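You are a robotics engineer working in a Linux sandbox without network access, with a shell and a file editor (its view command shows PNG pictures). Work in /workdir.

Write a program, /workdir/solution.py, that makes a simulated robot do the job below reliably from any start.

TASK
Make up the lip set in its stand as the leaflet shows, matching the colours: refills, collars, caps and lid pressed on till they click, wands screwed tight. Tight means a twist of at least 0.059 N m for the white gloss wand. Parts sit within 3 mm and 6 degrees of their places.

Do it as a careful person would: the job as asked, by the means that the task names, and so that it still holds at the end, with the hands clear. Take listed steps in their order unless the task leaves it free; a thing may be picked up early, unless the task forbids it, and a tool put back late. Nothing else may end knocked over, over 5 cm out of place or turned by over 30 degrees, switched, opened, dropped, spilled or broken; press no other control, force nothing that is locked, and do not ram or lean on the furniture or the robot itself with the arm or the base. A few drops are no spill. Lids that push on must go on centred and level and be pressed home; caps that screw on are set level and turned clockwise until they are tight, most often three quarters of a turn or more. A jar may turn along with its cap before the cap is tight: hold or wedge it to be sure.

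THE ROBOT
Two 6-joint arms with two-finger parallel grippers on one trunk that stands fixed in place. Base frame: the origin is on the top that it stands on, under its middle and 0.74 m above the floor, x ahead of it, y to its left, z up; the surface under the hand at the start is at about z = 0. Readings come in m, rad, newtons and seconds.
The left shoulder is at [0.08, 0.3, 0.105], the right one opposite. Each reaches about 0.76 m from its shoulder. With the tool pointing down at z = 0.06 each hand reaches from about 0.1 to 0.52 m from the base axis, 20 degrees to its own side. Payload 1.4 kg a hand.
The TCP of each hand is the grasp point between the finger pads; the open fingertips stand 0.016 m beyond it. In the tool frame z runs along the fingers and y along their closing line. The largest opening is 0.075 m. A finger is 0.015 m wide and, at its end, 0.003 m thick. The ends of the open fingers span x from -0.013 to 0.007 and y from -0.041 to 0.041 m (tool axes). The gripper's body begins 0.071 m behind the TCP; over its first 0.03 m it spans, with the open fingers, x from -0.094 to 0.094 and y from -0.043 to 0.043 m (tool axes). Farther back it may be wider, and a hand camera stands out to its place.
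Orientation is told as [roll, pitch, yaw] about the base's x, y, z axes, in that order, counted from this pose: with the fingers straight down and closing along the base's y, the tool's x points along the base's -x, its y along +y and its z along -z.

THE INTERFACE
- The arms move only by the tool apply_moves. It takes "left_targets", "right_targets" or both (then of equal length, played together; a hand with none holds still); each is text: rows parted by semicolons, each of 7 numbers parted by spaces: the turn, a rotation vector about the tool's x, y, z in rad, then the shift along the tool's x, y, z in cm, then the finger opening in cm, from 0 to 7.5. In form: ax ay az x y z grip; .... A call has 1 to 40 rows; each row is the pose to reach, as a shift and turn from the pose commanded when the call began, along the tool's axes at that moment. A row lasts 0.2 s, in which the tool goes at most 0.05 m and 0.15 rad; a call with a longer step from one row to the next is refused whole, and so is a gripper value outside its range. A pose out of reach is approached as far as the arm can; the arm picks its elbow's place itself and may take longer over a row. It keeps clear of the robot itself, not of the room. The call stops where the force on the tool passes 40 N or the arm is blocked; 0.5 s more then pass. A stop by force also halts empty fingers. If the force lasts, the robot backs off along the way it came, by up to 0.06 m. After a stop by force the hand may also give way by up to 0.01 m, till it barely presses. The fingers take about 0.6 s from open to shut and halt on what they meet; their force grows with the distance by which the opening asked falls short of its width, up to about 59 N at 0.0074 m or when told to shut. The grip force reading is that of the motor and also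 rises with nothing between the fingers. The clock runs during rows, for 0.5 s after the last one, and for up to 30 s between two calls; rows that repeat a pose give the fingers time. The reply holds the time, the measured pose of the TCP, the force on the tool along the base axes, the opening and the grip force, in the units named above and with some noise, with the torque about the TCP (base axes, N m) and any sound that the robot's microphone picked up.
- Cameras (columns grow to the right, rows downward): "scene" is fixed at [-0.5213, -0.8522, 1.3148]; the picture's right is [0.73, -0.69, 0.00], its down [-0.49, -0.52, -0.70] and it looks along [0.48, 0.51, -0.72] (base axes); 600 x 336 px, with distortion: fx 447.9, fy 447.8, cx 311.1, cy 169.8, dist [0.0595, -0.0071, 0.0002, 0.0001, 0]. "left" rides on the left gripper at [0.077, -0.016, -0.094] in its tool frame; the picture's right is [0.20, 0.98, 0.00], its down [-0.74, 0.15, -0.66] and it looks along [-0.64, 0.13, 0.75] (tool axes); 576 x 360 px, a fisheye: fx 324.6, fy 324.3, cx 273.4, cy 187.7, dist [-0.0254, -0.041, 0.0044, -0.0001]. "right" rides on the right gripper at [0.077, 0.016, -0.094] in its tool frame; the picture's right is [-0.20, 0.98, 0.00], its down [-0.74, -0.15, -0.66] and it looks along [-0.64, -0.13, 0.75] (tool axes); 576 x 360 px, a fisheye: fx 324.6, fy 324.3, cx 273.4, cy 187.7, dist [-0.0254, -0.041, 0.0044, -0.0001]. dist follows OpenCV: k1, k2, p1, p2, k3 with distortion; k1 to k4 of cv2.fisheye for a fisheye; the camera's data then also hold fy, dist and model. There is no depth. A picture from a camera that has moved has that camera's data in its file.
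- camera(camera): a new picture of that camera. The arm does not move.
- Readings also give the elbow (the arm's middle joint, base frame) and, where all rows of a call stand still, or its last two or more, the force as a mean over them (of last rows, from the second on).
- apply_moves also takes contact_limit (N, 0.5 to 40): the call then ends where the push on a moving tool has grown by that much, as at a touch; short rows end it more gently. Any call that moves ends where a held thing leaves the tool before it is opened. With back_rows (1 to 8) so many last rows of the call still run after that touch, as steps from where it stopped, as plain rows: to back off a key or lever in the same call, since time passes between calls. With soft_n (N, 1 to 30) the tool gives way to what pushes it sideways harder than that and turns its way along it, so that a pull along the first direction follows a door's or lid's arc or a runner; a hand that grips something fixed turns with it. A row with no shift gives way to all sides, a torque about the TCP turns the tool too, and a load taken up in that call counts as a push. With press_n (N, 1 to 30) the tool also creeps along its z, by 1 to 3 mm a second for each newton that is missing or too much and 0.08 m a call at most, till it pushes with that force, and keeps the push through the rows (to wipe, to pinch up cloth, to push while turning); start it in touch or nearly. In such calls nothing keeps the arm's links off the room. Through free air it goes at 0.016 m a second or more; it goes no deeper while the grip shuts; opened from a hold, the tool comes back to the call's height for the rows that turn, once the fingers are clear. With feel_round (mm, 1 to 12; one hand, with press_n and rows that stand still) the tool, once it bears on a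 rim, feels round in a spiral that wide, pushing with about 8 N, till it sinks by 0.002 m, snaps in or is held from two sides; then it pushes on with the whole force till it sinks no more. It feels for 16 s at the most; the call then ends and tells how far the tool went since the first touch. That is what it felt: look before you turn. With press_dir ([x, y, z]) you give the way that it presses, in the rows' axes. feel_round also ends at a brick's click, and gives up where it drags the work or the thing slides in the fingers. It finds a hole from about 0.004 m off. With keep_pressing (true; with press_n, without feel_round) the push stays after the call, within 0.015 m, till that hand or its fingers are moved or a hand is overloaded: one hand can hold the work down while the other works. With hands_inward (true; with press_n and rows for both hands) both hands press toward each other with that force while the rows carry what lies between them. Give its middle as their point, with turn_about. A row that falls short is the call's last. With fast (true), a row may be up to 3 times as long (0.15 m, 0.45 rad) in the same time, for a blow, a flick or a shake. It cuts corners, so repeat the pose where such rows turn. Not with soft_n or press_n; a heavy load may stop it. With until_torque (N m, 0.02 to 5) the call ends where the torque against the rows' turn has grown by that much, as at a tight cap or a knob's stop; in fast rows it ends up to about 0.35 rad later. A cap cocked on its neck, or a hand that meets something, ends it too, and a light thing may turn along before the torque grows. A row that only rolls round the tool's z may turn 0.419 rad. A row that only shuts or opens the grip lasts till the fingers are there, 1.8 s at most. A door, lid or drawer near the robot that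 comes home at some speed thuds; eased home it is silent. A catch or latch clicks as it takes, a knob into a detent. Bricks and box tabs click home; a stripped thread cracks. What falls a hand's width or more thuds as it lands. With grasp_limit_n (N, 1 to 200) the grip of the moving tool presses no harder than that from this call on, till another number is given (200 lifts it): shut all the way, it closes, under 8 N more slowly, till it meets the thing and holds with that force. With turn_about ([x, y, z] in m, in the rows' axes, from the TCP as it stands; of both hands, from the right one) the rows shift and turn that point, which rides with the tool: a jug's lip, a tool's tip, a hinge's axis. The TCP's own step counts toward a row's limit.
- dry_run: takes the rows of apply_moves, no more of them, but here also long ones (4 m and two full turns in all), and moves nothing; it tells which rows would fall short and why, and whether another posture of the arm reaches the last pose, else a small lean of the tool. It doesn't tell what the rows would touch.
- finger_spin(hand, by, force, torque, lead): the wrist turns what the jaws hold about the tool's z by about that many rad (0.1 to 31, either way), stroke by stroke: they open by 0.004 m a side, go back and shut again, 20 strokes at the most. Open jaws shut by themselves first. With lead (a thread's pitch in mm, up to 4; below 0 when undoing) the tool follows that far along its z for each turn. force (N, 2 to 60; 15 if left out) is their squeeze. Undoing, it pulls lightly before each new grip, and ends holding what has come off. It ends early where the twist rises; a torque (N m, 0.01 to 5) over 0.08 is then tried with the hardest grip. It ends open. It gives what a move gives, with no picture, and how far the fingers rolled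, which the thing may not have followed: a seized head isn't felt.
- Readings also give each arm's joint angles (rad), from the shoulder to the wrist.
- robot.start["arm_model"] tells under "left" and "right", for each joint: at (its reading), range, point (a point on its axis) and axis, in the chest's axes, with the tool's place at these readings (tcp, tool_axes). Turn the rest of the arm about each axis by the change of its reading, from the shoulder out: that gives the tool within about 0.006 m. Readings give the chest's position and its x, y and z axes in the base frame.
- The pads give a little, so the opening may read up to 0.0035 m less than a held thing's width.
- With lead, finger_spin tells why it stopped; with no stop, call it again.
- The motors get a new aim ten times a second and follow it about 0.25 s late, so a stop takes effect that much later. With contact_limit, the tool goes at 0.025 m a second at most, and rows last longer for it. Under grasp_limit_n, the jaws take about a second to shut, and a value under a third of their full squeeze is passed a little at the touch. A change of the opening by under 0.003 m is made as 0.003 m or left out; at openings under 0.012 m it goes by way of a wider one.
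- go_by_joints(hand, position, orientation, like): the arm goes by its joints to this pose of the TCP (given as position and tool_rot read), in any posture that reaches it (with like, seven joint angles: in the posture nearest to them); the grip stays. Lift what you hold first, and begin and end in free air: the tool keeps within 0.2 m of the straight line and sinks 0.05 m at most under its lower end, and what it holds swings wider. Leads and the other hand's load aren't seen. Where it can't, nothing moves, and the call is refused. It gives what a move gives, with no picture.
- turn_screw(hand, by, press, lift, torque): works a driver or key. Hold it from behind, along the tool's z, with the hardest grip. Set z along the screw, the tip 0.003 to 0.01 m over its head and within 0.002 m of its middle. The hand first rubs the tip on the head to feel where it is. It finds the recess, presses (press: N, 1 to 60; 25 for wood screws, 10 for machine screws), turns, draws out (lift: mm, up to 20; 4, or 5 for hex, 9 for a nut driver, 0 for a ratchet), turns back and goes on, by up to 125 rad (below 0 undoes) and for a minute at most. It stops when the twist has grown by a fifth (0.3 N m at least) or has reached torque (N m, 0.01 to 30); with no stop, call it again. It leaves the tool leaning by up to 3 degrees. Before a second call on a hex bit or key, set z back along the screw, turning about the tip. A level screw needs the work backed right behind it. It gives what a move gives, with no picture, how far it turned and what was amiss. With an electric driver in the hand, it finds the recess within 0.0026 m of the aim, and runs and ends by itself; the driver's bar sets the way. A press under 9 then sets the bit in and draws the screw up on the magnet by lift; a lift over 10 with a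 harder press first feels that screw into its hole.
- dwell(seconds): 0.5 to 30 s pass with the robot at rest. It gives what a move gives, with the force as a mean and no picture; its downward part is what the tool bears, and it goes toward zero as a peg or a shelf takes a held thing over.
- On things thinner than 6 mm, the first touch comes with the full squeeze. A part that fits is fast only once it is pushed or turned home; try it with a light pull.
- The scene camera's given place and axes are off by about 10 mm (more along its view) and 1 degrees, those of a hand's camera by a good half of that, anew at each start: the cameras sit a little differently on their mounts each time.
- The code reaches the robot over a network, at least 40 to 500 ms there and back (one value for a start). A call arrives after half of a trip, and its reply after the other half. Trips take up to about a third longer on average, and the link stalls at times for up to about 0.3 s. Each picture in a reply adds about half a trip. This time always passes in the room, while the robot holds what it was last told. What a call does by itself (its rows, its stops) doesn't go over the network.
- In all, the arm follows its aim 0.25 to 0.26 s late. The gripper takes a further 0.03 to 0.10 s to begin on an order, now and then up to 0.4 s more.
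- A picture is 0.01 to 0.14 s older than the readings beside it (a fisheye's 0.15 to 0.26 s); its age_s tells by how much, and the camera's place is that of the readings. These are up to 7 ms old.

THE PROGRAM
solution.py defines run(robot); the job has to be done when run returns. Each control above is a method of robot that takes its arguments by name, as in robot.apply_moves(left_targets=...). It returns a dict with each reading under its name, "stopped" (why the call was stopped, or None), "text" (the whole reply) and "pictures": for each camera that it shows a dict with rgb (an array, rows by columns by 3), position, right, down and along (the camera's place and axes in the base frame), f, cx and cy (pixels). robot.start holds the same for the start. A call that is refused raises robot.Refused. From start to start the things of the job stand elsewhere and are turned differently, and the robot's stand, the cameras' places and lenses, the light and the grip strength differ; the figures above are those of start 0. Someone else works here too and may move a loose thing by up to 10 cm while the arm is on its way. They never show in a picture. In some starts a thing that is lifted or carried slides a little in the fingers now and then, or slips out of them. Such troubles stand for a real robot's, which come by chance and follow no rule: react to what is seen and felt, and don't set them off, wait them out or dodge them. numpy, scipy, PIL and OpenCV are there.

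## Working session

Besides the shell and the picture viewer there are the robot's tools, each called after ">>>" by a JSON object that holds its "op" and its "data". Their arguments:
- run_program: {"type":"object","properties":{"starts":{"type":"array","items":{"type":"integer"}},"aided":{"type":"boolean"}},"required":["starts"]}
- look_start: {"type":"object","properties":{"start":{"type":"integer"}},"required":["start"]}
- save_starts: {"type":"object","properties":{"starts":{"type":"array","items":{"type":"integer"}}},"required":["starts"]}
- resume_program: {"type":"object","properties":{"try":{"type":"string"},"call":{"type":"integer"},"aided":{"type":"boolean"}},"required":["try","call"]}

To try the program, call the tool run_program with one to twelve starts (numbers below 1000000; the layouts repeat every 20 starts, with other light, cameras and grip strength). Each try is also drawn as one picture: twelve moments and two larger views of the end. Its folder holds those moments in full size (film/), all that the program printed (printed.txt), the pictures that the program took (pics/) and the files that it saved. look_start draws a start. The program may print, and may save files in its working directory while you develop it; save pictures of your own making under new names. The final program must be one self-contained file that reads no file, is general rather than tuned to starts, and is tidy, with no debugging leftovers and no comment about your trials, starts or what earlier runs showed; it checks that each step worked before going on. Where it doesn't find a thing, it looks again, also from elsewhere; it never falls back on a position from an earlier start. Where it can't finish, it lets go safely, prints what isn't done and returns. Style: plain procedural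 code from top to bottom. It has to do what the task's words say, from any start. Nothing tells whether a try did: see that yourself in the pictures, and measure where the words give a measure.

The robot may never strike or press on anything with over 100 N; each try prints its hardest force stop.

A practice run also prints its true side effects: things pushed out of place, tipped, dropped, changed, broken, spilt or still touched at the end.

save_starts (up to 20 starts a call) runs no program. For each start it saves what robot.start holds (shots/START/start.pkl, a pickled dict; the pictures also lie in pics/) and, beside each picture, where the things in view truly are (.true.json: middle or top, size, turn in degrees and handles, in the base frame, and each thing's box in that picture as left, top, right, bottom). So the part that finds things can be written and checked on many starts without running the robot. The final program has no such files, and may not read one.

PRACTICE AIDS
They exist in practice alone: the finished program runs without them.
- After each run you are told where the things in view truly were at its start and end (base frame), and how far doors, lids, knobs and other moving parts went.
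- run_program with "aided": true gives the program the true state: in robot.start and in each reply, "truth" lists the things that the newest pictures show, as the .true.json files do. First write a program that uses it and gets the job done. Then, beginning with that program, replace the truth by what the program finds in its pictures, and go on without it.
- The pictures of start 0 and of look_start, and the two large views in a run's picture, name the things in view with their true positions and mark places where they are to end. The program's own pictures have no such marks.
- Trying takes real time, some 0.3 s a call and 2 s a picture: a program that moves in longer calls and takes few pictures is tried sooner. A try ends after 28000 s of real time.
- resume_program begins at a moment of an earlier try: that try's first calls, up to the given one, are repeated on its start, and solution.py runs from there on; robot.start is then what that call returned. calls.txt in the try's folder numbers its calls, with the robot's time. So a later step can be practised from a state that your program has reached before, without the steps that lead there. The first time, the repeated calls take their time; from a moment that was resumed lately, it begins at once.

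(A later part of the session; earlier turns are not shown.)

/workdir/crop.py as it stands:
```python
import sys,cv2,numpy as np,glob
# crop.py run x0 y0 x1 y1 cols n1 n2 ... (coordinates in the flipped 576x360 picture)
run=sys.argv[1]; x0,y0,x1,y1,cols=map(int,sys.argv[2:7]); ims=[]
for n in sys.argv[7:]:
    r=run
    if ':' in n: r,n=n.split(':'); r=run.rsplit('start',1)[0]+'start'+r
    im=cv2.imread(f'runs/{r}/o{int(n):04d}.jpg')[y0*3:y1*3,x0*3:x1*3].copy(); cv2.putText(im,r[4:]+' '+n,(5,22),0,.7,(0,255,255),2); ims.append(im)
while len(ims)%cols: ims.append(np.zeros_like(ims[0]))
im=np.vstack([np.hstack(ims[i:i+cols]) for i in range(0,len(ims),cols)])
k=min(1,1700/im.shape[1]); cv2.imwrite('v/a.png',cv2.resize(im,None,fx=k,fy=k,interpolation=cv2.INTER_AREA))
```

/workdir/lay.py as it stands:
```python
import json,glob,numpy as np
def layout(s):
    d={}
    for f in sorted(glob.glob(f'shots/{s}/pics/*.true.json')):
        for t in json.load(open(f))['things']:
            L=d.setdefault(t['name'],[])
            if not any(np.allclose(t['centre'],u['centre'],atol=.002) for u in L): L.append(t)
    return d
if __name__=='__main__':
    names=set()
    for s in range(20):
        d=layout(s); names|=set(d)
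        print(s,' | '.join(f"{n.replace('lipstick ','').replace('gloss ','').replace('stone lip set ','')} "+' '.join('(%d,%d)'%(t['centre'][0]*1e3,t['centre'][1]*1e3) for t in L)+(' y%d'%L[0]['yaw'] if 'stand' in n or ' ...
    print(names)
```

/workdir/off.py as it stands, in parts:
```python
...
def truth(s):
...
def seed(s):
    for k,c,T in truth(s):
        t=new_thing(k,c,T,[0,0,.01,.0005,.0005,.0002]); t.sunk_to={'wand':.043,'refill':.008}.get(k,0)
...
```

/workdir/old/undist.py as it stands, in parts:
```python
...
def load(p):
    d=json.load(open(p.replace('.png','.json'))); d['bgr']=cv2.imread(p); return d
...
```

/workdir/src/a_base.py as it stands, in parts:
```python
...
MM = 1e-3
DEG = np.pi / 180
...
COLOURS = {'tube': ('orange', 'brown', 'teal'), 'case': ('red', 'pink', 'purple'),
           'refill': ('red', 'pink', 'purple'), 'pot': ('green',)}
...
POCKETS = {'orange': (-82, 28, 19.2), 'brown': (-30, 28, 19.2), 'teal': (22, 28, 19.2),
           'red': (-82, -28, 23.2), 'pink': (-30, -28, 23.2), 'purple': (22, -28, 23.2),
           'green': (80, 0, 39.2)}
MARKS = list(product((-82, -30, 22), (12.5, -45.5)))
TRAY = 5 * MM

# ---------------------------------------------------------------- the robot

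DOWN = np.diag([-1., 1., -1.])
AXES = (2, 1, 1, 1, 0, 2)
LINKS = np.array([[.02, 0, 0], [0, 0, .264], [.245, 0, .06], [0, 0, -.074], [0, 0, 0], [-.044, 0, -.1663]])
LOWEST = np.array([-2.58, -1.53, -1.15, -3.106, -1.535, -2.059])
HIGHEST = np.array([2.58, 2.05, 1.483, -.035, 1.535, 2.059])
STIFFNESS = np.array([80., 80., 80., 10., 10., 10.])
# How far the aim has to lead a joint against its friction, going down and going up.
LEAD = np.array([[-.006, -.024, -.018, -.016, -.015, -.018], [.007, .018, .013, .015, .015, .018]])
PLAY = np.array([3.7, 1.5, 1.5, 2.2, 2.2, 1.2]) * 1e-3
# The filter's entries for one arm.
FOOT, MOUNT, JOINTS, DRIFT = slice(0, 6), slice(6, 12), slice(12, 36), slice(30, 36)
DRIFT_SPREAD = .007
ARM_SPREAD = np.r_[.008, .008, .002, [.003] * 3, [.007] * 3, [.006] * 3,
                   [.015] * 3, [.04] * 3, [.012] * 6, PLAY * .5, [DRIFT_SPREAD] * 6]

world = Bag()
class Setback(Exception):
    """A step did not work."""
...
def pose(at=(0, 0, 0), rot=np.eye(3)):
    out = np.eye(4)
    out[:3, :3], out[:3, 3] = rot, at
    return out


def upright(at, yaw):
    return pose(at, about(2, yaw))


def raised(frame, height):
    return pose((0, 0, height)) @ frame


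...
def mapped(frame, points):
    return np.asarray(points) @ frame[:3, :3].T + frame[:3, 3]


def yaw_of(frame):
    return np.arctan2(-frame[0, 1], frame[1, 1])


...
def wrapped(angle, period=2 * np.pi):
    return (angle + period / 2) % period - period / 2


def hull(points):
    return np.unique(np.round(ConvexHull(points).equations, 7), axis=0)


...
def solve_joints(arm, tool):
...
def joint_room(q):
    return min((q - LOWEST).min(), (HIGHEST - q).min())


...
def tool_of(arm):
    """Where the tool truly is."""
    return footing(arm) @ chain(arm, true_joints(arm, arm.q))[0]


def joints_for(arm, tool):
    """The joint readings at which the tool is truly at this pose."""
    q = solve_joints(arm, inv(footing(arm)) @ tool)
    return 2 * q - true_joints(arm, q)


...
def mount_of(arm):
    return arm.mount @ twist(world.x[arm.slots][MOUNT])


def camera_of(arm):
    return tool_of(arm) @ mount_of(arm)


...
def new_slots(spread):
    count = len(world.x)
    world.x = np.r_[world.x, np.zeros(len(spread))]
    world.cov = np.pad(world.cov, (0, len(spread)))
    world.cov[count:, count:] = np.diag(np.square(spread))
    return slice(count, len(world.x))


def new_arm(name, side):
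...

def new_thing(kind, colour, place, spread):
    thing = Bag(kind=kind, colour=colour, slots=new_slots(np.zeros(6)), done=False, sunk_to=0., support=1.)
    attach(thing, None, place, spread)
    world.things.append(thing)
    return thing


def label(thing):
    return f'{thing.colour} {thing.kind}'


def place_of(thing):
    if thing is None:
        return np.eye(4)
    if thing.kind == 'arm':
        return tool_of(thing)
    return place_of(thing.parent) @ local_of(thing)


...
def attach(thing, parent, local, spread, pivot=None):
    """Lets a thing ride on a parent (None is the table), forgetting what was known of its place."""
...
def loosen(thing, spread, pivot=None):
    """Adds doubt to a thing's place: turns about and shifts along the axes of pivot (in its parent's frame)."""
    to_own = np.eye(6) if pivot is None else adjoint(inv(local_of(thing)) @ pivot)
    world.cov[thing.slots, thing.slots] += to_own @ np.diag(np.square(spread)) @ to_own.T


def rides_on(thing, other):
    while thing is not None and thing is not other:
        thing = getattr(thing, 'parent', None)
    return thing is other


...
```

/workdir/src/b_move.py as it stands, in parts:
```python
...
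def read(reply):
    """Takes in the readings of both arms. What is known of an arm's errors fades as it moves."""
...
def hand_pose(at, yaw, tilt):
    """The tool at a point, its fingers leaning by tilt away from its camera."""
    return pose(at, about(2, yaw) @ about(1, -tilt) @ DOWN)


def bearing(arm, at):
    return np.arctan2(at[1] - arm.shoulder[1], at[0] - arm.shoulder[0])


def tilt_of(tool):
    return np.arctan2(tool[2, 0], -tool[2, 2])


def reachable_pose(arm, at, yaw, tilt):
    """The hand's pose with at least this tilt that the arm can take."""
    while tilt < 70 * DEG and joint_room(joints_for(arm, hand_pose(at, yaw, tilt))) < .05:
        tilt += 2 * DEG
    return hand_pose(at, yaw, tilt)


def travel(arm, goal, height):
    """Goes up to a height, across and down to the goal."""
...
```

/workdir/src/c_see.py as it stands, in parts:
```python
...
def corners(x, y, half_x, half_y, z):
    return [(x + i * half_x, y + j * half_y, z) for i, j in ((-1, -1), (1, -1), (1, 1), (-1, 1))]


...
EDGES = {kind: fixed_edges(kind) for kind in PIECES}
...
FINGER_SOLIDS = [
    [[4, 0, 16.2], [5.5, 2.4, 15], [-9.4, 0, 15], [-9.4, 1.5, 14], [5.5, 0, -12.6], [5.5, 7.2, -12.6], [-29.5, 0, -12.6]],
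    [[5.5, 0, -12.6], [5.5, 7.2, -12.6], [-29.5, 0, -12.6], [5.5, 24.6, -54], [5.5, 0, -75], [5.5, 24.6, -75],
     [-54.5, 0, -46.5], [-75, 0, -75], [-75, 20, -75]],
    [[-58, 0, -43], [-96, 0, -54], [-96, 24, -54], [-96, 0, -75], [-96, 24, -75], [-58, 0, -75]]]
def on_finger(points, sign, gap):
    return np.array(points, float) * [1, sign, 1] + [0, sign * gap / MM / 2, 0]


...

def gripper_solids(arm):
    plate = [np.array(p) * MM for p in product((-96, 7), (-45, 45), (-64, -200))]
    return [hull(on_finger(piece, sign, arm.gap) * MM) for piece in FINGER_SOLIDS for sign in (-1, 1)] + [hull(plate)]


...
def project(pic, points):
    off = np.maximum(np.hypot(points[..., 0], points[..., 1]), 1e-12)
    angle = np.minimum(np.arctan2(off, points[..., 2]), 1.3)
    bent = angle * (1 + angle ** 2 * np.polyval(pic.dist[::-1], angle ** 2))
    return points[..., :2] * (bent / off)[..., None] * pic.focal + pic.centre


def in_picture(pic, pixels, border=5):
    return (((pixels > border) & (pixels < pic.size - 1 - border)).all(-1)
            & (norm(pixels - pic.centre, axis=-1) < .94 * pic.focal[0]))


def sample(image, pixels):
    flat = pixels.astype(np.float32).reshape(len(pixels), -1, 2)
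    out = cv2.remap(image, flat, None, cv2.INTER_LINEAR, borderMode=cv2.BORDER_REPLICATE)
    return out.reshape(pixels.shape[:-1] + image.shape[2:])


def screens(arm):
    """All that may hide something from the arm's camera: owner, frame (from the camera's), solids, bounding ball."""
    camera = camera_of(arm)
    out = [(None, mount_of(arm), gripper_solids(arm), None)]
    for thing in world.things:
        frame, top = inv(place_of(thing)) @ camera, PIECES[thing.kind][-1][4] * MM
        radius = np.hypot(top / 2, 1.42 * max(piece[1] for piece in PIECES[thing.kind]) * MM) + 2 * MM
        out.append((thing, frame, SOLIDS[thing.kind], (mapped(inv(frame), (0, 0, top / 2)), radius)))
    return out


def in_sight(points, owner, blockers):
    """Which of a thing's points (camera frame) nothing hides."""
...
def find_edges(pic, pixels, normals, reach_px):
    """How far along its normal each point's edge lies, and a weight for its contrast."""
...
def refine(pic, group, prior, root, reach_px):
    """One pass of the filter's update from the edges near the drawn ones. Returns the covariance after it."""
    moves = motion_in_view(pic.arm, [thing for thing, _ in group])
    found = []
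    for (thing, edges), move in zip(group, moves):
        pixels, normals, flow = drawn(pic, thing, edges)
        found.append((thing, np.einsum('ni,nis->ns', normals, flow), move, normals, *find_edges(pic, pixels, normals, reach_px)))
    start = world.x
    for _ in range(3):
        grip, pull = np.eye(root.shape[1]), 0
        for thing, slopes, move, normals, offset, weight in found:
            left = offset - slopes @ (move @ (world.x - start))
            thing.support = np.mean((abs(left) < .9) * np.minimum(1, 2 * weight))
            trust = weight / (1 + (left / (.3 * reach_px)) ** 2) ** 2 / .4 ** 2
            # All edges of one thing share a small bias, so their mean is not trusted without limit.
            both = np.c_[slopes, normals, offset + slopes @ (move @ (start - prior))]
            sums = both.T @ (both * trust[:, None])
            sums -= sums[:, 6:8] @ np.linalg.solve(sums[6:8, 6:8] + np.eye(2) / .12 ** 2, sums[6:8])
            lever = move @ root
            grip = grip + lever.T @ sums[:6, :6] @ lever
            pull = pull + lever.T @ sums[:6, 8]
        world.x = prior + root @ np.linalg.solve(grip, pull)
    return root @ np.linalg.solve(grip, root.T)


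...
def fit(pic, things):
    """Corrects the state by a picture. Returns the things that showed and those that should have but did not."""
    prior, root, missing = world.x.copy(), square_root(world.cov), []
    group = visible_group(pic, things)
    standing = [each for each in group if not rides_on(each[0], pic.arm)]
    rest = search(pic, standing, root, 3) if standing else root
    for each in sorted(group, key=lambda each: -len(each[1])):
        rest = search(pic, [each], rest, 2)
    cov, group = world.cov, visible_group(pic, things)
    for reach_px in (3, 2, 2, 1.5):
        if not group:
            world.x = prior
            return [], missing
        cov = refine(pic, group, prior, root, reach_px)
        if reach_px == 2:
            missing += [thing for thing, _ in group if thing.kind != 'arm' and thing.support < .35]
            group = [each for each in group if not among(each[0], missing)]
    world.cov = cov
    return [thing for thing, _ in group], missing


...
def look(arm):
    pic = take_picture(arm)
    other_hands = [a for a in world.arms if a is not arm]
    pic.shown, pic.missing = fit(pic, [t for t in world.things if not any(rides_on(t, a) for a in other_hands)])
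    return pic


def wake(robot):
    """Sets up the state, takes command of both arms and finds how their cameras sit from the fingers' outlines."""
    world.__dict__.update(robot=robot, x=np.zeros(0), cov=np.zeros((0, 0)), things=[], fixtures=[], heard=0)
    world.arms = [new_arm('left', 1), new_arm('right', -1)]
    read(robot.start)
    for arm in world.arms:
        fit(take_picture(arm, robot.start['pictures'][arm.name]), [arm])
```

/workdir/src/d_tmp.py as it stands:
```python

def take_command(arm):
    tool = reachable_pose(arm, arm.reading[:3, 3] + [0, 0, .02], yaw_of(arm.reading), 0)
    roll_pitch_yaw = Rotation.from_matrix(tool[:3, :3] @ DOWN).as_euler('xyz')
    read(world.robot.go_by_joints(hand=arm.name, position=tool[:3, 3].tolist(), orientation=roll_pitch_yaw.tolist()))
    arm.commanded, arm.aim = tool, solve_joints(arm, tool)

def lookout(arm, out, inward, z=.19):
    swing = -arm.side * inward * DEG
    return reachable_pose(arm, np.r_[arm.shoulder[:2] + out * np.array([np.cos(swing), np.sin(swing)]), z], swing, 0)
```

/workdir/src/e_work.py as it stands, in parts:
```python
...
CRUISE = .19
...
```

View /workdir/v/a.png

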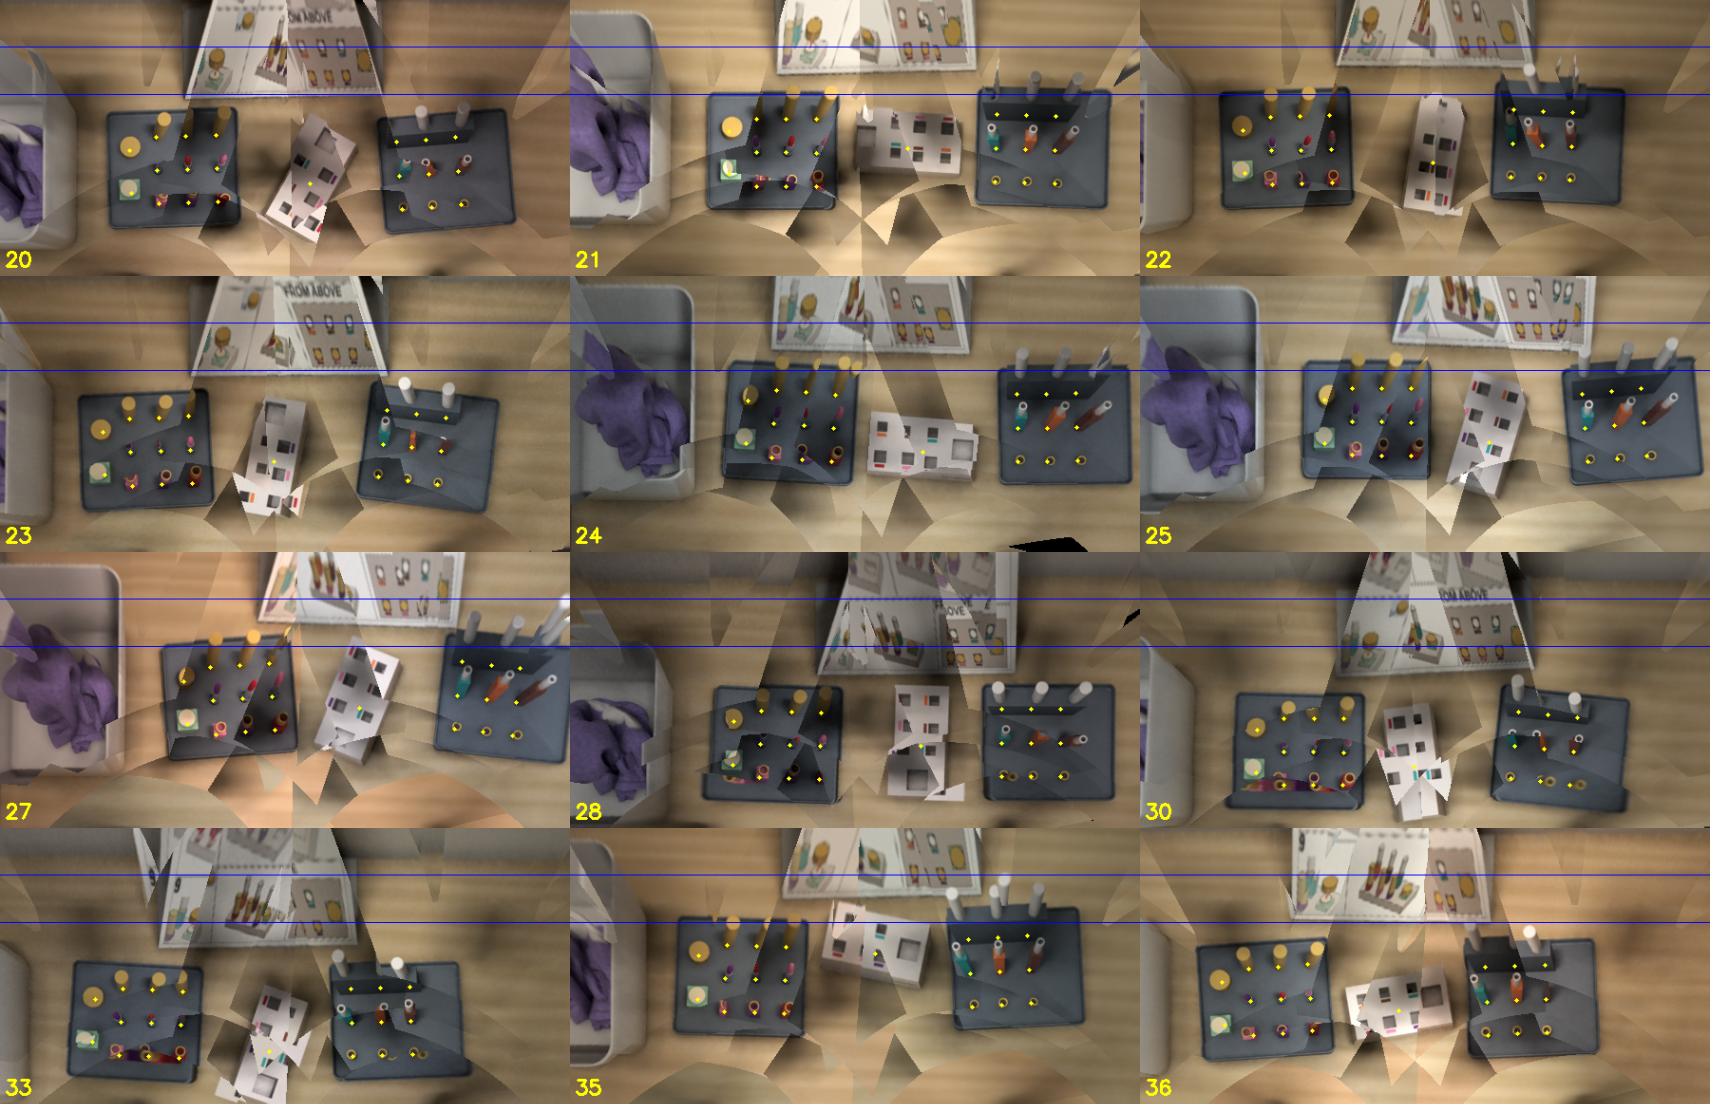

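```bash
cd /workdir && cat > t5.py <<'E'
exec(open('off.py').read())
ALL=pickle.load(open('svy.pkl','rb'))
for s,x0,yc in ((21,.545,-.04),(23,.49,0),(30,.44,-.02),(35,.555,-.05)):
    res=[]
    for lean in range(0,45,3):
      for dx in np.arange(-.02,.021,.004):
        H,Y=np.meshgrid(np.arange(.01,.16,.003),np.arange(-.16,.16,.003)+yc,indexing='ij')
        P=np.stack([x0+dx+H*np.sin(lean*DEG),Y,H*np.cos(lean*DEG)],-1); v=[]
        for i in (2,5,9,12):
            cam,p=ALL[s][i]; c=mapped(inv(cam),P); uv=project(p,c); g=sample(p.rgb,uv).mean(2); ok=in_picture(p,uv)&(g>60)
            g=np.log(g+5); v.append((g-cv2.GaussianBlur(g,(0,0),3),cv2.erode(ok.astype(np.uint8),np.ones((3,3)))>0))
        sc=0
        for a in (0,1):
            for b in (2,3):
                m=v[a][1]&v[b][1]
                if m.sum()>200: sc+=np.corrcoef(v[a][0][m],v[b][0][m])[0,1]
        res.append((round(sc,2),lean,round(x0+dx,3)))
    print(s,sorted(res)[::-1][:3])
# tilt needed
wake(Bag(start=pickle.load(open('runs/010_start20/calls.pkl','rb'))[0])); world.x[:]=0
def need(arm,p,z):
    at=np.r_[p[:2],z]; return tilt_of(reachable_pose(arm,at,bearing(arm,at),0))/DEG
for s in range(20):
    T=truth(s); st=T[0][2]; row=[]
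    for k,zp,zs in (('tube',.11,.10),('collar',.06,.11),('wand',.14,.175),('case',.07,.08),('refill',.07,.105),('cap',.08,.155),('pot',.06,.07),('lid',.05,.08)):
        w=[0,0]
        things=[t for t in T if t[0]==k]; cols=COLOURS[{'collar':'tube','wand':'tube','refill':'case','cap':'case','lid':'pot'}.get(k,k)]
        for t,c in zip(things,cols):
            g=mapped(st,(*np.array(POCKETS[c][:2])*MM,0)); n=[max(need(a,t[2][:3,3],zp),need(a,g,zs)) for a in world.arms]
            w=[max(w[0],min(n)),max(w[1],min(max(need(a,t[2][:3,3],zp),0) for a in world.arms),min(need(a,g,zs) for a in world.arms))]
        row.append('%s %2d/%2d'%(k,*w))
    print('%2d'%s,' '.join(row))
E
python t5.py
```

```text
21 [(np.float64(1.82), 30, np.float64(0.545)), (np.float64(1.77), 33, np.float64(0.537)), (np.float64(1.74), 30, np.float64(0.541))]
23 [(np.float64(2.43), 30, np.float64(0.482)), (np.float64(2.39), 30, np.float64(0.486)), (np.float64(2.31), 27, np.float64(0.49))]
30 [(np.float64(1.7), 30, np.float64(0.44)), (np.float64(1.68), 30, np.float64(0.436)), (np.float64(1.68), 27, np.float64(0.444))]
35 [(np.float64(1.93), 27, np.float64(0.551)), (np.float64(1.92), 30, np.float64(0.547)), (np.float64(1.85), 27, np.float64(0.555))]
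 0 tube  0/ 0 collar  0/ 0 wand  0/ 0 case  0/ 0 refill  0/ 0 cap  0/ 0 pot  0/ 0 lid  0/ 0
 1 tube  0/ 0 collar  0/ 0 wand  0/ 0 case  0/ 0 refill  0/ 0 cap  0/ 0 pot  0/ 0 lid  0/ 0
 2 tube  0/ 0 collar  0/ 0 wand  0/ 0 case  0/ 0 refill  0/ 0 cap  0/ 0 pot  0/ 0 lid  0/ 0
 3 tube  0/ 0 collar  0/ 0 wand  0/ 0 case  0/ 0 refill  0/ 0 cap  0/ 0 pot  0/ 0 lid  0/ 0
 4 tube  0/ 0 collar  0/ 0 wand  0/ 0 case  0/ 0 refill  0/ 0 cap  0/ 0 pot  0/ 0 lid  0/ 0
 5 tube  0/ 0 collar  0/ 0 wand  0/ 0 case  0/ 0 refill  0/ 0 cap  0/ 0 pot  0/ 0 lid  0/ 0
 6 tube  0/ 0 collar  0/ 0 wand  0/ 0 case  0/ 0 refill  0/ 0 cap  0/ 0 pot  0/ 0 lid  0/ 0
 7 tube  0/ 0 collar  0/ 0 wand  0/ 0 case  0/ 0 refill  0/ 0 cap  0/ 0 pot  0/ 0 lid  0/ 0
 8 tube  0/ 0 collar  0/ 0 wand  0/ 0 case  0/ 0 refill  0/ 0 cap  0/ 0 pot  0/ 0 lid  0/ 0
 9 tube  0/ 0 collar  0/ 0 wand  0/ 0 case  0/ 0 refill  0/ 0 cap  0/ 0 pot  0/ 0 lid  0/ 0
10 tube  0/ 0 collar  0/ 0 wand  0/ 0 case  0/ 0 refill  0/ 0 cap  0/ 0 pot  0/ 0 lid  0/ 0
11 tube  0/ 0 collar  0/ 0 wand  0/ 0 case  0/ 0 refill  0/ 0 cap  0/ 0 pot  0/ 0 lid  0/ 0
12 tube  0/ 0 collar  0/ 0 wand  0/ 0 case  0/ 0 refill  0/ 0 cap  0/ 0 pot  0/ 0 lid  0/ 0
13 tube  0/ 0 collar  0/ 0 wand  0/ 0 case  0/ 0 refill  0/ 0 cap  0/ 0 pot  0/ 0 lid  0/ 0
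14 tube  0/ 0 collar  0/ 0 wand  0/ 0 case  0/ 0 refill  0/ 0 cap  0/ 0 pot  0/ 0 lid  0/ 0
15 tube  0/ 0 collar  0/ 0 wand  0/ 0 case  0/ 0 refill  0/ 0 cap  0/ 0 pot  0/ 0 lid  0/ 0
16 tube  0/ 0 collar  0/ 0 wand  0/ 0 case  0/ 0 refill  0/ 0 cap  0/ 0 pot  0/ 0 lid  0/ 0
17 tube  0/ 0 collar  0/ 0 wand  0/ 0 case  0/ 0 refill  0/ 0 cap  0/ 0 pot  0/ 0 lid  0/ 0
18 tube  0/ 0 collar  0/ 0 wand  0/ 0 case  0/ 0 refill  0/ 0 cap  0/ 0 pot  0/ 0 lid  0/ 0
19 tube  0/ 0 collar  0/ 0 wand  0/ 0 case  0/ 0 refill  0/ 0 cap  0/ 0 pot  0/ 0 lid  0/ 0
```

```bash
cd /workdir && sed -i "s/return np.arctan2(tool\[2, 0\], -tool\[2, 2\])/return np.arctan2(-tool[2, 0], -tool[2, 2])/" src/b_move.py && sed -i '/^for s,x0,yc/,/^# tilt needed/d' t5.py && python t5.py; python crop.py 013_start0 0 0 576 360 2 8 53
```

```text
 0 tube  0/ 0 collar  0/ 0 wand 11/11 case  8/ 0 refill 11/ 0 cap 18/ 4 pot 16/ 0 lid 16/ 0
 1 tube  0/ 0 collar  0/ 0 wand 10/10 case 27/ 0 refill 24/ 4 cap 38/11 pot  8/ 0 lid  8/ 2
 2 tube  8/ 6 collar  8/ 8 wand 18/18 case  8/ 0 refill 11/ 2 cap 18/10 pot 13/ 6 lid 16/ 8
 3 tube  6/ 0 collar  8/ 0 wand 18/10 case  0/ 0 refill  2/ 0 cap 10/ 8 pot  2/ 2 lid  4/ 4
 4 tube  0/ 0 collar  0/ 0 wand 11/11 case 10/ 0 refill 22/ 0 cap 27/ 8 pot 32/ 0 lid 34/ 0
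 5 tube  0/ 0 collar  0/ 0 wand 10/10 case 20/ 0 refill 16/ 4 cap 29/11 pot  6/ 0 lid  8/ 0
 6 tube  0/ 0 collar  0/ 0 wand 11/11 case 25/ 0 refill 34/ 0 cap 38/ 6 pot 34/ 0 lid 36/ 2
 7 tube  0/ 0 collar  0/ 0 wand 11/11 case 18/ 0 refill 22/ 4 cap 38/11 pot 11/ 0 lid 11/ 0
 8 tube  0/ 0 collar  0/ 0 wand  8/ 8 case 11/ 0 refill 11/ 0 cap 22/ 6 pot  6/ 0 lid  8/ 0
 9 tube  0/ 0 collar  0/ 0 wand 11/11 case 18/ 0 refill 25/ 0 cap 32/ 6 pot 24/ 0 lid 24/ 2
10 tube  2/ 0 collar  4/ 2 wand 13/11 case  0/ 0 refill  0/ 0 cap  6/ 6 pot  0/ 0 lid  0/ 0
11 tube  4/ 4 collar  6/ 6 wand 16/16 case  0/ 0 refill  2/ 2 cap 10/10 pot  0/ 0 lid  0/ 0
12 tube  0/ 0 collar  0/ 0 wand 11/11 case 13/ 2 refill 20/ 6 cap 25/13 pot  0/ 0 lid  0/ 0
13 tube  0/ 0 collar  0/ 0 wand 10/10 case  0/ 0 refill  0/ 0 cap  6/ 6 pot  0/ 0 lid  0/ 0
14 tube  0/ 0 collar  0/ 0 wand  6/ 6 case 11/ 0 refill 20/ 0 cap 29/ 6 pot 24/ 0 lid 24/ 0
15 tube 25/18 collar 25/18 wand 34/27 case 13/ 8 refill 18/10 cap 24/18 pot 25/ 0 lid 25/ 0
16 tube 22/ 0 collar 22/ 0 wand 29/11 case  0/ 0 refill  0/ 0 cap  4/ 4 pot  0/ 0 lid  0/ 0
17 tube  0/ 0 collar  2/ 2 wand 11/11 case 11/ 0 refill 18/ 2 cap 24/10 pot  4/ 4 lid  6/ 6
18 tube  0/ 0 collar  2/ 0 wand 11/10 case 10/ 0 refill 11/ 2 cap 18/10 pot  0/ 0 lid  0/ 0
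19 tube  0/ 0 collar  2/ 0 wand 11/10 case  4/ 0 refill  8/ 0 cap 13/ 4 pot 13/ 0 lid 13/ 0
```

View /workdir/v/a.png

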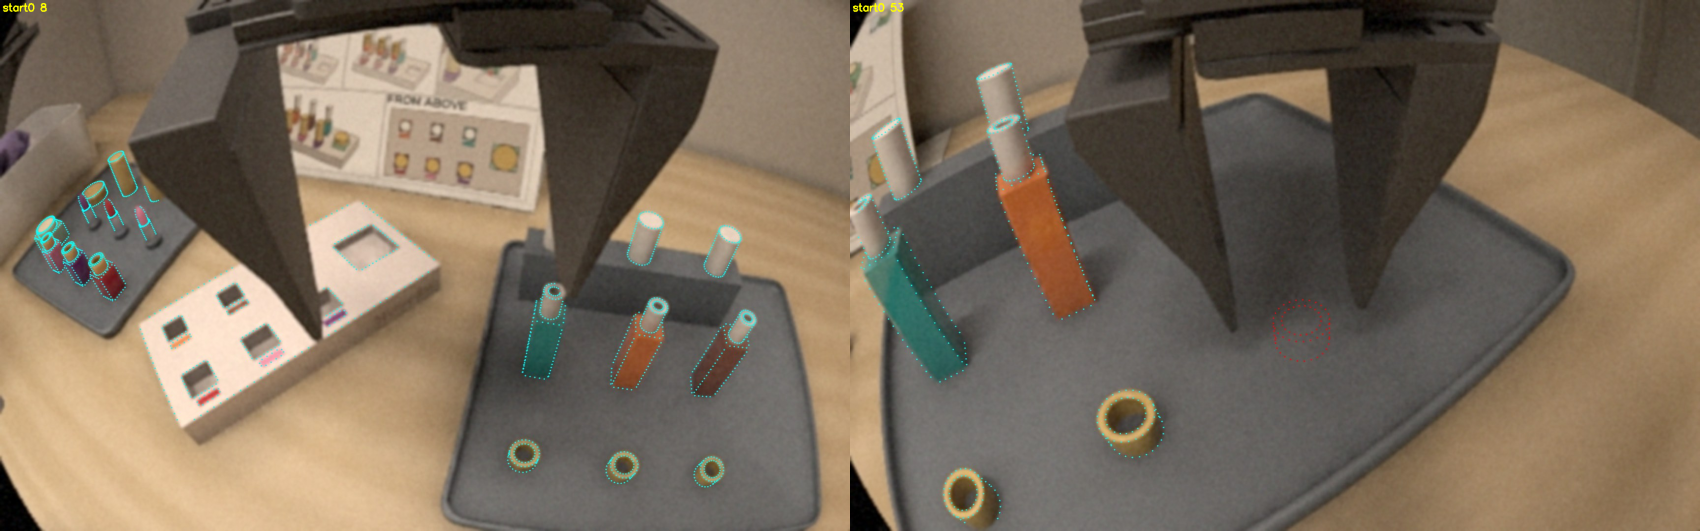

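```bash
cd /workdir && rm src/f_enter.py src/d_tmp.py && python - <<'E'
s=open('src/c_see.py').read()
s=s.replace('''def gripper_solids(arm):
    plate = [np.array(p) * MM for p in product((-96, 7), (-45, 45), (-64, -200))]
    return [hull(on_finger(piece, sign, arm.gap) * MM) for piece in FINGER_SOLIDS for sign in (-1, 1)] + [hull(plate)]
''','''def block(xs, ys, zs):
    return hull(np.array(list(product(xs, ys, zs))) * MM)


def gripper_solids(gap):
    fingers = [hull(on_finger(piece, sign, gap) * MM) for piece in FINGER_SOLIDS for sign in (-1, 1)]
    return fingers + [block((-96, 7), (-45, 45), (-64, -200))]
''')
s=s.replace('''def screens(arm):
    """All that may hide something from the arm's camera: owner, frame (from the camera's), solids, bounding ball."""
    camera = camera_of(arm)
    out = [(None, mount_of(arm), gripper_solids(arm), None)]
    for thing in world.things:
''','''def screens(arm):
    """All that may hide something from the arm's camera: owner, frame (from the camera's), solids, bounding ball."""
    return [(None, mount_of(arm), gripper_solids(arm.gap), None)] + screens_of(world.things, camera_of(arm))


def screens_of(things, camera):
    out = []
    for thing in things:
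''')
s=s.replace('''        found.append((thing, np.einsum('ni,nis->ns', normals, flow), move, normals, *find_edges(pic, pixels, normals, reach_px)))
''','''        outward = pixels - pixels.mean(0)
        bias = np.c_[.15 * normals, .35 * (normals * outward).sum(1) / norm(outward, axis=1).mean()]
        found.append((thing, np.einsum('ni,nis->ns', normals, flow), move, bias, *find_edges(pic, pixels, normals, reach_px)))
''')
s=s.replace("for thing, slopes, move, normals, offset, weight in found:","for thing, slopes, move, bias, offset, weight in found:")
s=s.replace('''            # All edges of one thing share a small bias, so their mean is not trusted without limit.
            both = np.c_[slopes, normals, offset''','''            # All edges of one thing share a small bias in place and size, which their number does not average out.
            both = np.c_[slopes, bias, offset''')
s=s.replace("sums -= sums[:, 6:8] @ np.linalg.solve(sums[6:8, 6:8] + np.eye(2) / .12 ** 2, sums[6:8])","sums -= sums[:, 6:9] @ np.linalg.solve(sums[6:9, 6:9] + np.eye(3), sums[6:9])")
s=s.replace("sums[:6, 8]","sums[:6, 9]").replace("thing.support < .35","thing.support < .25")
s=s.replace('''    other_hands = [a for a in world.arms if a is not arm]
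''','''    for thing in world.things:
        if thing.parent is None:
            loosen(thing, [0, 0, .002, .00015, .00015, 0])
    other_hands = [a for a in world.arms if a is not arm]
''')
open('src/c_see.py','w').write(s)
s=open('src/b_move.py').read()
s+='''

def lookout(arm, out, inward):
    """A pose high over the table, so far out from the shoulder and swung inward by so many degrees."""
    swing = -arm.side * inward * DEG
    return reachable_pose(arm, np.r_[arm.shoulder[:2] + out * np.array([np.cos(swing), np.sin(swing)]), CRUISE], swing, 0)


def park(arm):
    if norm(tool_of(arm)[:3, 3] - lookout(arm, .22, -35)[:3, 3]) > .03:
        travel(arm, lookout(arm, .22, -35), CRUISE)


def take_command(arm):
    """Lifts the hand by its joints, after which the commanded pose is known."""
    tool = reachable_pose(arm, arm.reading[:3, 3] + [0, 0, .02], yaw_of(arm.reading), 0)
    roll_pitch_yaw = Rotation.from_matrix(tool[:3, :3] @ DOWN).as_euler('xyz')
    read(world.robot.go_by_joints(hand=arm.name, position=tool[:3, 3].tolist(), orientation=roll_pitch_yaw.tolist()))
    arm.commanded, arm.aim = tool, solve_joints(arm, tool)
'''
open('src/b_move.py','w').write(s)
s=open('src/a_base.py').read()
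s=s.replace("TRAY = 5 * MM\n",'''TRAY = 5 * MM
SQUARE = ('tube', 'case', 'pot')
# Where a part is gripped: the fingertips' height over its foot, and its width there.
GRIPS = {'tube': (42, 18), 'collar': (2.2, 18), 'wand': (60, 18), 'case': (21, 22), 'refill': (18, 12.6),
         'cap': (34, 23), 'pot': (13, 38), 'lid': (3.5, 40)}
# How a part goes onto its holder: the height of the holder's mouth, the way from there to the seat, the room
# its foot needs over the mouth, the lean (rad) with which it is set in, whether it goes round the mouth
# or into it, and whether it clicks home.
FITS = {kind: Bag(holder=holder, mouth=mouth * MM, depth=depth * MM, over=over * MM, lean=lean, ring=ring, clicks=clicks)
        for kind, (holder, mouth, depth, over, lean, ring, clicks) in {
            'tube': ('stand', 30, 24, 15, .12, False, False),
            'collar': ('tube', 78, 18, 15, .15, True, True),
            'wand': ('tube', 78, 52, 12, .03, False, False),
            'case': ('stand', 30, 16, 15, .11, False, False),
            'refill': ('case', 42, 12, 15, .15, False, True),
            'cap': ('case', 42, 12, 44, .08, True, True),
            'pot': ('stand', 30, 10, 15, .07, False, False),
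            'lid': ('pot', 30, 8, 15, .08, True, True)}.items()}
''')
s=s.replace("DRIFT_SPREAD = .007\n","DRIFT_SPREAD = .007\nCRUISE = .19\nPAD = np.array([-.003, 0, .011])\n")
s=s.replace('''def new_thing(kind, colour, place, spread):
    thing = Bag(kind=kind, colour=colour, slots=new_slots(np.zeros(6)), done=False, sunk_to=0., support=1.)
''','''def new_thing(kind, colour, place, spread):
    thing = Bag(kind=kind, colour=colour, slots=new_slots(np.zeros(6)), done=False, sunk_to=0., support=1., home=place)
''')
open('src/a_base.py','w').write(s)
E
cat > src/d_plan.py <<'E'


# ---------------------------------------------------------------- planning a grip

def things_of(kind):
    return [thing for thing in world.things if thing.kind == kind]


def grip_of(kind, tilt):
    """The tool's pose in the frame of a part that it grips at this tilt."""
    height = GRIPS[kind][0] * MM + .007 * np.sin(tilt) + .005 * np.cos(tilt)
    return hand_pose((0, 0, height), 0, tilt) @ pose(-PAD)


def open_width(kind):
    return (GRIPS[kind][1] + 14) * MM


def square_to(frame, yaw, kind):
    """An upright frame at the same place, turned to the yaw or, for a square part, as near to it as its faces allow."""
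    return upright(frame[:3, 3], yaw + wrapped(yaw_of(frame) - yaw, np.pi / 2) * (kind in SQUARE))


def mouth_on(holder, thing):
    """The mouth that takes the thing, in the holder's frame."""
    x, y, _ = POCKETS[thing.colour] if holder.kind == 'stand' else (0, 0, 0)
    return pose((x * MM, y * MM, FITS[thing.kind].mouth))


def low_side(arm, mouth, kind):
    """The side of a part that goes in first: toward the shoulder, for a square one the nearest corner."""
    angle = bearing(arm, mouth[:3, 3])
    if kind in SQUARE:
        angle += wrapped(yaw_of(mouth) + np.pi / 4 - angle, np.pi / 2)
    return -np.array([np.cos(angle), np.sin(angle), 0])


def leaning(frame, low, angle):
    """A frame tipped about its origin so that its side toward low sinks."""
    return pose(frame[:3, 3], Rotation.from_rotvec(np.cross((0, 0, angle), low)).as_matrix() @ frame[:3, :3])


def surroundings(arm, thing, holder, around):
    """What a hand that works on a thing has to keep clear of: its own solids, the things near, and points on them."""
    camera = block((63, 103), np.array([-20, 20]) - 16 * arm.side, (-121, -81))
    hand = gripper_solids(open_width(thing.kind)) + gripper_solids(GRIPS[thing.kind][1] * MM)[:-1] + [camera]
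    near = [t for t in world.things if t is not thing and t.kind != 'stand' and not (holder and holder.kind != 'stand' and rides_on(t, holder))
            and norm(place_of(t)[:2, 3] - around[:2]) < .2]
    points = [mapped(place_of(t), EDGES[t.kind][::2, :3]) for t in near] + [world.fixtures]
    return hand, near, np.vstack(points)


def pose_cost(arm, tools, target, hand, near, points):
    """How awkward it is to work on a target point through these poses of the tool, of which the first is the lowest."""
    rooms = [joint_room(joints_for(arm, tool)) for tool in tools]
    camera = tools[1] @ arm.mount
    if min(rooms) < .04 or (tools[0] @ arm.mount)[2, 3] < .055:
        return np.inf
    own = np.vstack([mapped(inv(tool), points) for tool in tools[:2]])
    own = own[(own[:, 2] < .03) & (abs(own[:, 1]) < .07)]
    clear = min((own @ planes[:, :3].T + planes[:, 3]).max(1).min(initial=1) for planes in hand)
    spots = mapped(inv(camera), target + np.array(corners(0, 0, .006, .006, 0)))
    hidden = 1 - in_sight(spots, None, screens_of(near, camera)).mean()
    askew = wrapped(yaw_of(tools[0]) - bearing(arm, target))
    return (max(0, .009 - clear) / .003) ** 2 + 4 * hidden + .7 * askew ** 2 + 8 * max(0, .15 - min(rooms))


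def best_yaws(arm, thing, frame, holder, tilts):
    """For each tilt the cost and the best yaw of the hand to take a thing from a frame, or to fit it into a holder's mouth."""
    kind, scene = thing.kind, surroundings(arm, thing, holder, frame[:3, 3])
    yaws = bearing(arm, frame[:3, 3]) + np.linspace(-1, 1, 11) * 100 * DEG
    places = {round(yaw_of(place), 3): place for place in (square_to(frame, yaw, kind) for yaw in yaws)}.values()
    out = []
    for tilt in tilts:
        options = []
        for place in places:
            if holder is None:
                stations = [place, place, raised(place, lift_of(thing))]
            else:
                fit = FITS[kind]
                stations = [raised(place, -fit.depth), leaning(place, low_side(arm, place, kind), fit.lean), raised(place, fit.over)]
            tools = [station @ grip_of(kind, tilt) for station in stations]
            options.append((pose_cost(arm, tools, frame[:3, 3] + [0, 0, thing.sunk_to * (holder is None)], *scene), yaw_of(place)))
        out.append(min(options))
    return np.array(out)


def lift_of(thing):
    """How far a thing has to rise to be free."""
    return thing.sunk_to + .008


TILTS = np.arange(4, 41, 4) * DEG


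def best_move(arm, picks, puts):
    costs = picks[:, 0] + puts[:, 0] + (TILTS / (20 * DEG)) ** 3 + .3 * (TILTS < 6 * DEG)
    best = costs.argmin()
    return Bag(arm=arm, cost=costs[best], tilt=TILTS[best], pick_yaw=picks[best, 1], put_yaw=puts[best, 1], spot=None)


def free_spots(thing):
    """Places where a part can be set down: where parts stood on the trays, and on the table between the trays."""
    parts = [t for t in world.things if t.kind != 'stand']
    spots = [np.r_[t.home[:2, 3], TRAY] for t in parts if t.kind not in ('wand', 'refill')]
    spots += [np.array([x, y, 0]) for x in np.arange(.18, .4, .04) for y in np.arange(-.16, .17, .04)
              if min(norm(t.home[:2, 3] - (x, y)) for t in parts) > .11]
    stand = inv(place_of(things_of('stand')[0]))
    return [spot for spot in spots if (abs(mapped(stand, spot)[:2]) > (.15, .095)).any()
            and all(norm(place_of(t)[:2, 3] - spot[:2]) > .05 for t in parts)]


def plan(thing, holder):
    """The best way to bring a thing to its holder; if that is awkward, the first leg by way of the other arm."""
    mouth = place_of(holder) @ mouth_on(holder, thing)
    picks = [best_yaws(arm, thing, place_of(thing), None, TILTS) for arm in world.arms]
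    puts = [best_yaws(arm, thing, mouth, holder, TILTS) for arm in world.arms]
    best = min((best_move(*each) for each in zip(world.arms, picks, puts)), key=lambda move: move.cost)
    if best.cost > 6 and thing.kind != 'wand':
        first, second = (int(np.argmin([best_move(None, each, 0 * each).cost for each in ends])) for ends in (picks, puts))
        arms = world.arms[first], world.arms[second]
        for spot in sorted(free_spots(thing), key=lambda spot: sum(norm(spot - arm.shoulder) ** 4 for arm in arms))[:4]:
            there = [best_yaws(arm, thing, upright(spot, 0), None, TILTS) for arm in arms]
            move = best_move(arms[0], picks[first], there[0])
            move.cost += best_move(arms[1], there[1], puts[second]).cost + 3
            if move.cost < best.cost:
                best, best.spot = move, spot
    if best.cost > 40:
        raise Setback(f'there is no room to handle the {label(thing)}')
    return best


def jobs():
    """The leaflet's steps in their order: the kind of part and the colour of the pocket where it belongs."""
    for kind in FITS:
        base = kind if FITS[kind].holder == 'stand' else FITS[kind].holder
        for colour in COLOURS[base]:
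            yield kind, colour


def holder_for(kind, colour):
    return next(t for t in things_of(FITS[kind].holder) if t.kind == 'stand' or t.colour == colour)


def part_for(kind, colour):
    """A loose part for the job: of like parts the one nearest to the robot's middle."""
    parts = [t for t in things_of(kind) if not t.done and (kind not in COLOURS or t.colour == colour)]
    return min(parts, key=lambda t: abs(place_of(t)[1, 3]))


def note_fixtures():
    """Points on the leaflet, which leans back behind the trays."""
    back = np.median([t.home[0, 3] for t in things_of('cap') + things_of('wand')]) + .075
    middle = np.mean([t.home[1, 3] for t in things_of('cap') + things_of('wand')])
    world.fixtures = np.array([(back + .55 * z, middle + y, z) for z in np.arange(0, .2, .02) for y in np.arange(-.24, .25, .02)])
E
mv src/e_work.py old/e_work1.py; cat > t6.py <<'E'
exec(open('off.py').read())
st=pickle.load(open('runs/010_start20/calls.pkl','rb'))[0]
for s in (map(int,sys.argv[1:]) if sys.argv[1:] else range(20)):
    world.__dict__.update(x=np.zeros(0), cov=np.zeros((0, 0)), things=[]); world.arms=[new_arm('left',1),new_arm('right',-1)]; read(st); seed(s); note_fixtures(); row=[]; t0=time.time(); last=None
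    for kind,colour in jobs():
        t=part_for(kind,colour); h=holder_for(kind,colour); txt=''
        while True:
            try: m=plan(t,h)
            except Setback: txt+='XXX'; break
            txt+='%s%d:%.0f'%(m.arm.name[0],round(m.tilt/DEG),m.cost)
            if m.spot is None: break
            txt+='>'; attach(t,None,upright(m.spot,m.put_yaw),np.zeros(6)); t.sunk_to=0
        attach(t,h,raised(mouth_on(h,t),-FITS[kind].depth),np.zeros(6)); t.done=True
        row.append((kind[:3]+' ')*(kind!=last)+txt); last=kind
    print(s,' '.join(row),'%.0fs'%(time.time()-t0))
E
python t6.py
```

```text
0 tub r8:0 r8:0 r8:0 col r8:0 r8:0 r8:0 wan r12:0 r12:0 r12:0 cas l4:1 l16:1 l16:1 ref l8:0 l8:0 l12:0 cap l8:0 l12:0 l16:1 pot l16:4 lid l16:1 4s
1 tub r8:0 r8:0 r8:0 col r8:0 r8:0 r8:0 wan r12:0 r12:0 r12:0 cas r16:2 r28:16 l28:3 ref r24:2 r12:0 l24:2 cap r24:2 r32:4 l28:3 pot l20:2 lid l12:0 4s
2 tub r8:0 r8:0 r12:1 col r8:0 r8:0 r12:0 wan r16:1 r16:1 r20:1 cas l8:1 l8:1 l16:1 ref l8:0 l8:0 l12:0 cap l12:0 l16:1 l20:1 pot l16:4 lid l16:1 4s
3 tub r8:0 r8:0 r12:1 col r8:0 r8:0 r12:0 wan r16:1 r16:1 r20:1 cas l8:1 l8:1 l8:1 ref l8:0 l8:0 l8:0 cap l8:0 l8:0 l12:0 pot l8:0 lid l8:0 4s
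4 tub r8:1 r8:1 r8:0 col r8:0 r8:0 r8:0 wan r12:0 r12:0 r12:0 cas r16:1 l16:1 r20:1 ref l8:0 r8:0 l24:2 cap l16:1 l20:1 l28:3 pot r36:7 lid l32:29 4s
5 tub r8:0 r8:1 r8:1 col r8:0 r8:0 r8:0 wan r12:0 r12:0 r12:0 cas r4:1 r20:3 r4:1 ref r16:1 r8:0 l16:1 cap r16:1 r28:3 l20:1 pot l20:2 lid l12:0 4s
6 tub r8:0 r4:1 r4:1 col r8:0 r8:0 r8:0 wan r12:0 r12:0 r12:0 cas r16:1 r32:8 r20:1 ref l20:2 r16:1 r36:6 cap l28:3 l32:5 l40:8 pot XXX lid XXX 5s
7 tub r8:0 r8:1 r8:0 col r8:0 r8:0 r8:0 wan r12:0 r12:0 r12:0 cas r4:1 r16:2 r4:1 ref r16:1 r8:0 l20:1 cap r20:1 r28:3 l28:3 pot l20:1 lid l12:0 4s
8 tub r8:0 r8:0 r8:0 col r8:0 r8:0 r8:0 wan r12:0 r8:0 r8:0 cas r4:1 l20:1 r4:1 ref r12:0 r8:0 l12:0 cap r8:0 r20:1 l16:1 pot l20:2 lid l12:0 4s
9 tub r8:0 r4:1 r4:0 col r8:0 r8:0 r8:0 wan r12:0 r12:0 r12:0 cas r16:1 l20:3 r16:1 ref l16:1 r12:0 l24:2 cap l20:1 l24:2 l32:4 pot l40:18 lid l24:2 4s
10 tub r8:1 r8:0 r8:1 col r8:0 r8:0 r8:0 wan r16:1 r12:0 r12:0 cas r16:1 l20:1 l20:1 ref l8:0 l8:0 l8:0 cap l8:0 l8:0 l8:0 pot l20:2 lid l8:0 5s
11 tub r8:1 r8:0 r8:0 col r8:0 r8:0 r8:0 wan r16:1 r16:1 r12:0 cas l16:1 l16:1 l16:1 ref l8:0 l8:0 l8:0 cap l12:0 l8:0 l8:0 pot l20:2 lid l12:0 4s
12 tub r8:0 r8:0 r8:0 col r8:0 r8:0 r8:0 wan r12:0 r12:0 r12:0 cas l20:1 l16:1 l16:1 ref l20:1 l12:0 l8:0 cap l24:2 l16:1 l12:0 pot l20:1 lid l12:0 4s
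13 tub r8:0 r8:0 r8:0 col l8:0 r8:0 r8:0 wan r12:0 r12:0 r12:0 cas l16:1 l16:1 l16:1 ref l8:0 l8:0 l8:0 cap l8:0 l8:0 l8:0 pot l20:2 lid l8:0 4s
14 tub r8:0 r4:1 r4:0 col r8:0 r8:0 r8:0 wan r12:0 r8:0 r8:0 cas r16:1 r16:1 r16:1 ref r8:0 r8:0 r20:1 cap r8:0 r20:1 r28:3 pot r24:17 lid l24:2 4s
15 tub r28:3 r20:1 r12:1 col r28:3 r20:1 r12:0 wan r32:4 r24:2 r20:1 cas r16:1 l20:1 l20:1 ref l12:0 l12:0 l16:1 cap l16:1 l20:1 l24:2 pot l32:17 lid l28:3 3s
16 tub r24:2 r16:1 r12:1 col l8:0 r16:1 r12:0 wan r28:4 r24:2 r20:1 cas l16:1 l16:1 l16:1 ref l8:0 l8:0 l8:0 cap l8:0 l8:0 l8:0 pot l8:0 lid l4:0 4s
17 tub r8:0 r4:0 r4:0 col r8:0 r8:0 r8:0 wan r8:0 r12:0 r16:1 cas r16:1 l12:4 r20:3 ref l16:1 r16:1 l16:1 cap r24:2 l20:1 l20:1 pot l8:2 lid l8:0 4s
18 tub r8:0 r8:0 r8:0 col r8:0 r8:0 r8:0 wan r12:0 r12:0 r16:1 cas l12:2 l16:1 l16:2 ref l12:0 l8:0 l8:0 cap l20:1 l16:1 l12:0 pot l4:2 lid l8:0 4s
19 tub r8:0 r8:0 r8:0 col r8:0 r8:0 r8:0 wan r16:1 r12:0 r12:0 cas l16:1 l16:1 l16:1 ref l8:0 l8:0 l8:0 cap l8:0 l12:0 l16:1 pot l12:1 lid l16:1 4ssrc/d_plan.py:120: RuntimeWarning: invalid value encountered in multiply
  first, second = (int(np.argmin([best_move(None, each, 0 * each).cost for each in ends])) for ends in (picks, puts))
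```

```bash
cd /workdir && python - <<'E'
s=open('src/d_plan.py').read()
s=s.replace("best_move(None, each, 0 * each).cost","best_move(None, each, np.zeros_like(each)).cost")
s=s.replace("if best.cost > 6 and","if best.cost > 5 and").replace("puts[second]).cost + 3","puts[second]).cost + 2")
open('src/d_plan.py','w').write(s)
E
python t6.py 1 4 6 9 14 15 | sed 's/tub.*wan/wan/'
```

```text
1 wan r12:0 r12:0 r12:0 cas r16:2 l8:4>r16:2 l28:3 ref r24:2 r12:0 l24:2 cap r24:2 r32:4 l28:3 pot l20:2 lid l12:0 4s
4 wan r12:0 r12:0 r12:0 cas r16:1 l16:1 r20:1 ref l8:0 r8:0 l24:2 cap l16:1 l20:1 l28:3 pot l8:4>r20:2 lid l8:2>r12:0 6s
6 wan r12:0 r12:0 r12:0 cas r16:1 l8:3>r16:1 r20:1 ref l20:2 r16:1 l8:2>r8:0 cap l28:3 l32:5 l8:2>r8:0 pot l8:3>r4:1 lid l8:2>r8:0 7s
9 wan r12:0 r12:0 r12:0 cas r16:1 l20:3 r16:1 ref l16:1 r12:0 l24:2 cap l20:1 l24:2 l32:4 pot l8:3>r4:1 lid l24:2 4s
14 wan r12:0 r8:0 r8:0 cas r16:1 r16:1 r16:1 ref r8:0 r8:0 r20:1 cap r8:0 r20:1 r28:3 pot l8:3>r4:1 lid l24:2 4s
15 wan r32:4 r24:2 r20:1 cas r16:1 l20:1 l20:1 ref l12:0 l12:0 l16:1 cap l16:1 l20:1 l24:2 pot l8:4>r20:2 lid l28:3 4s
```

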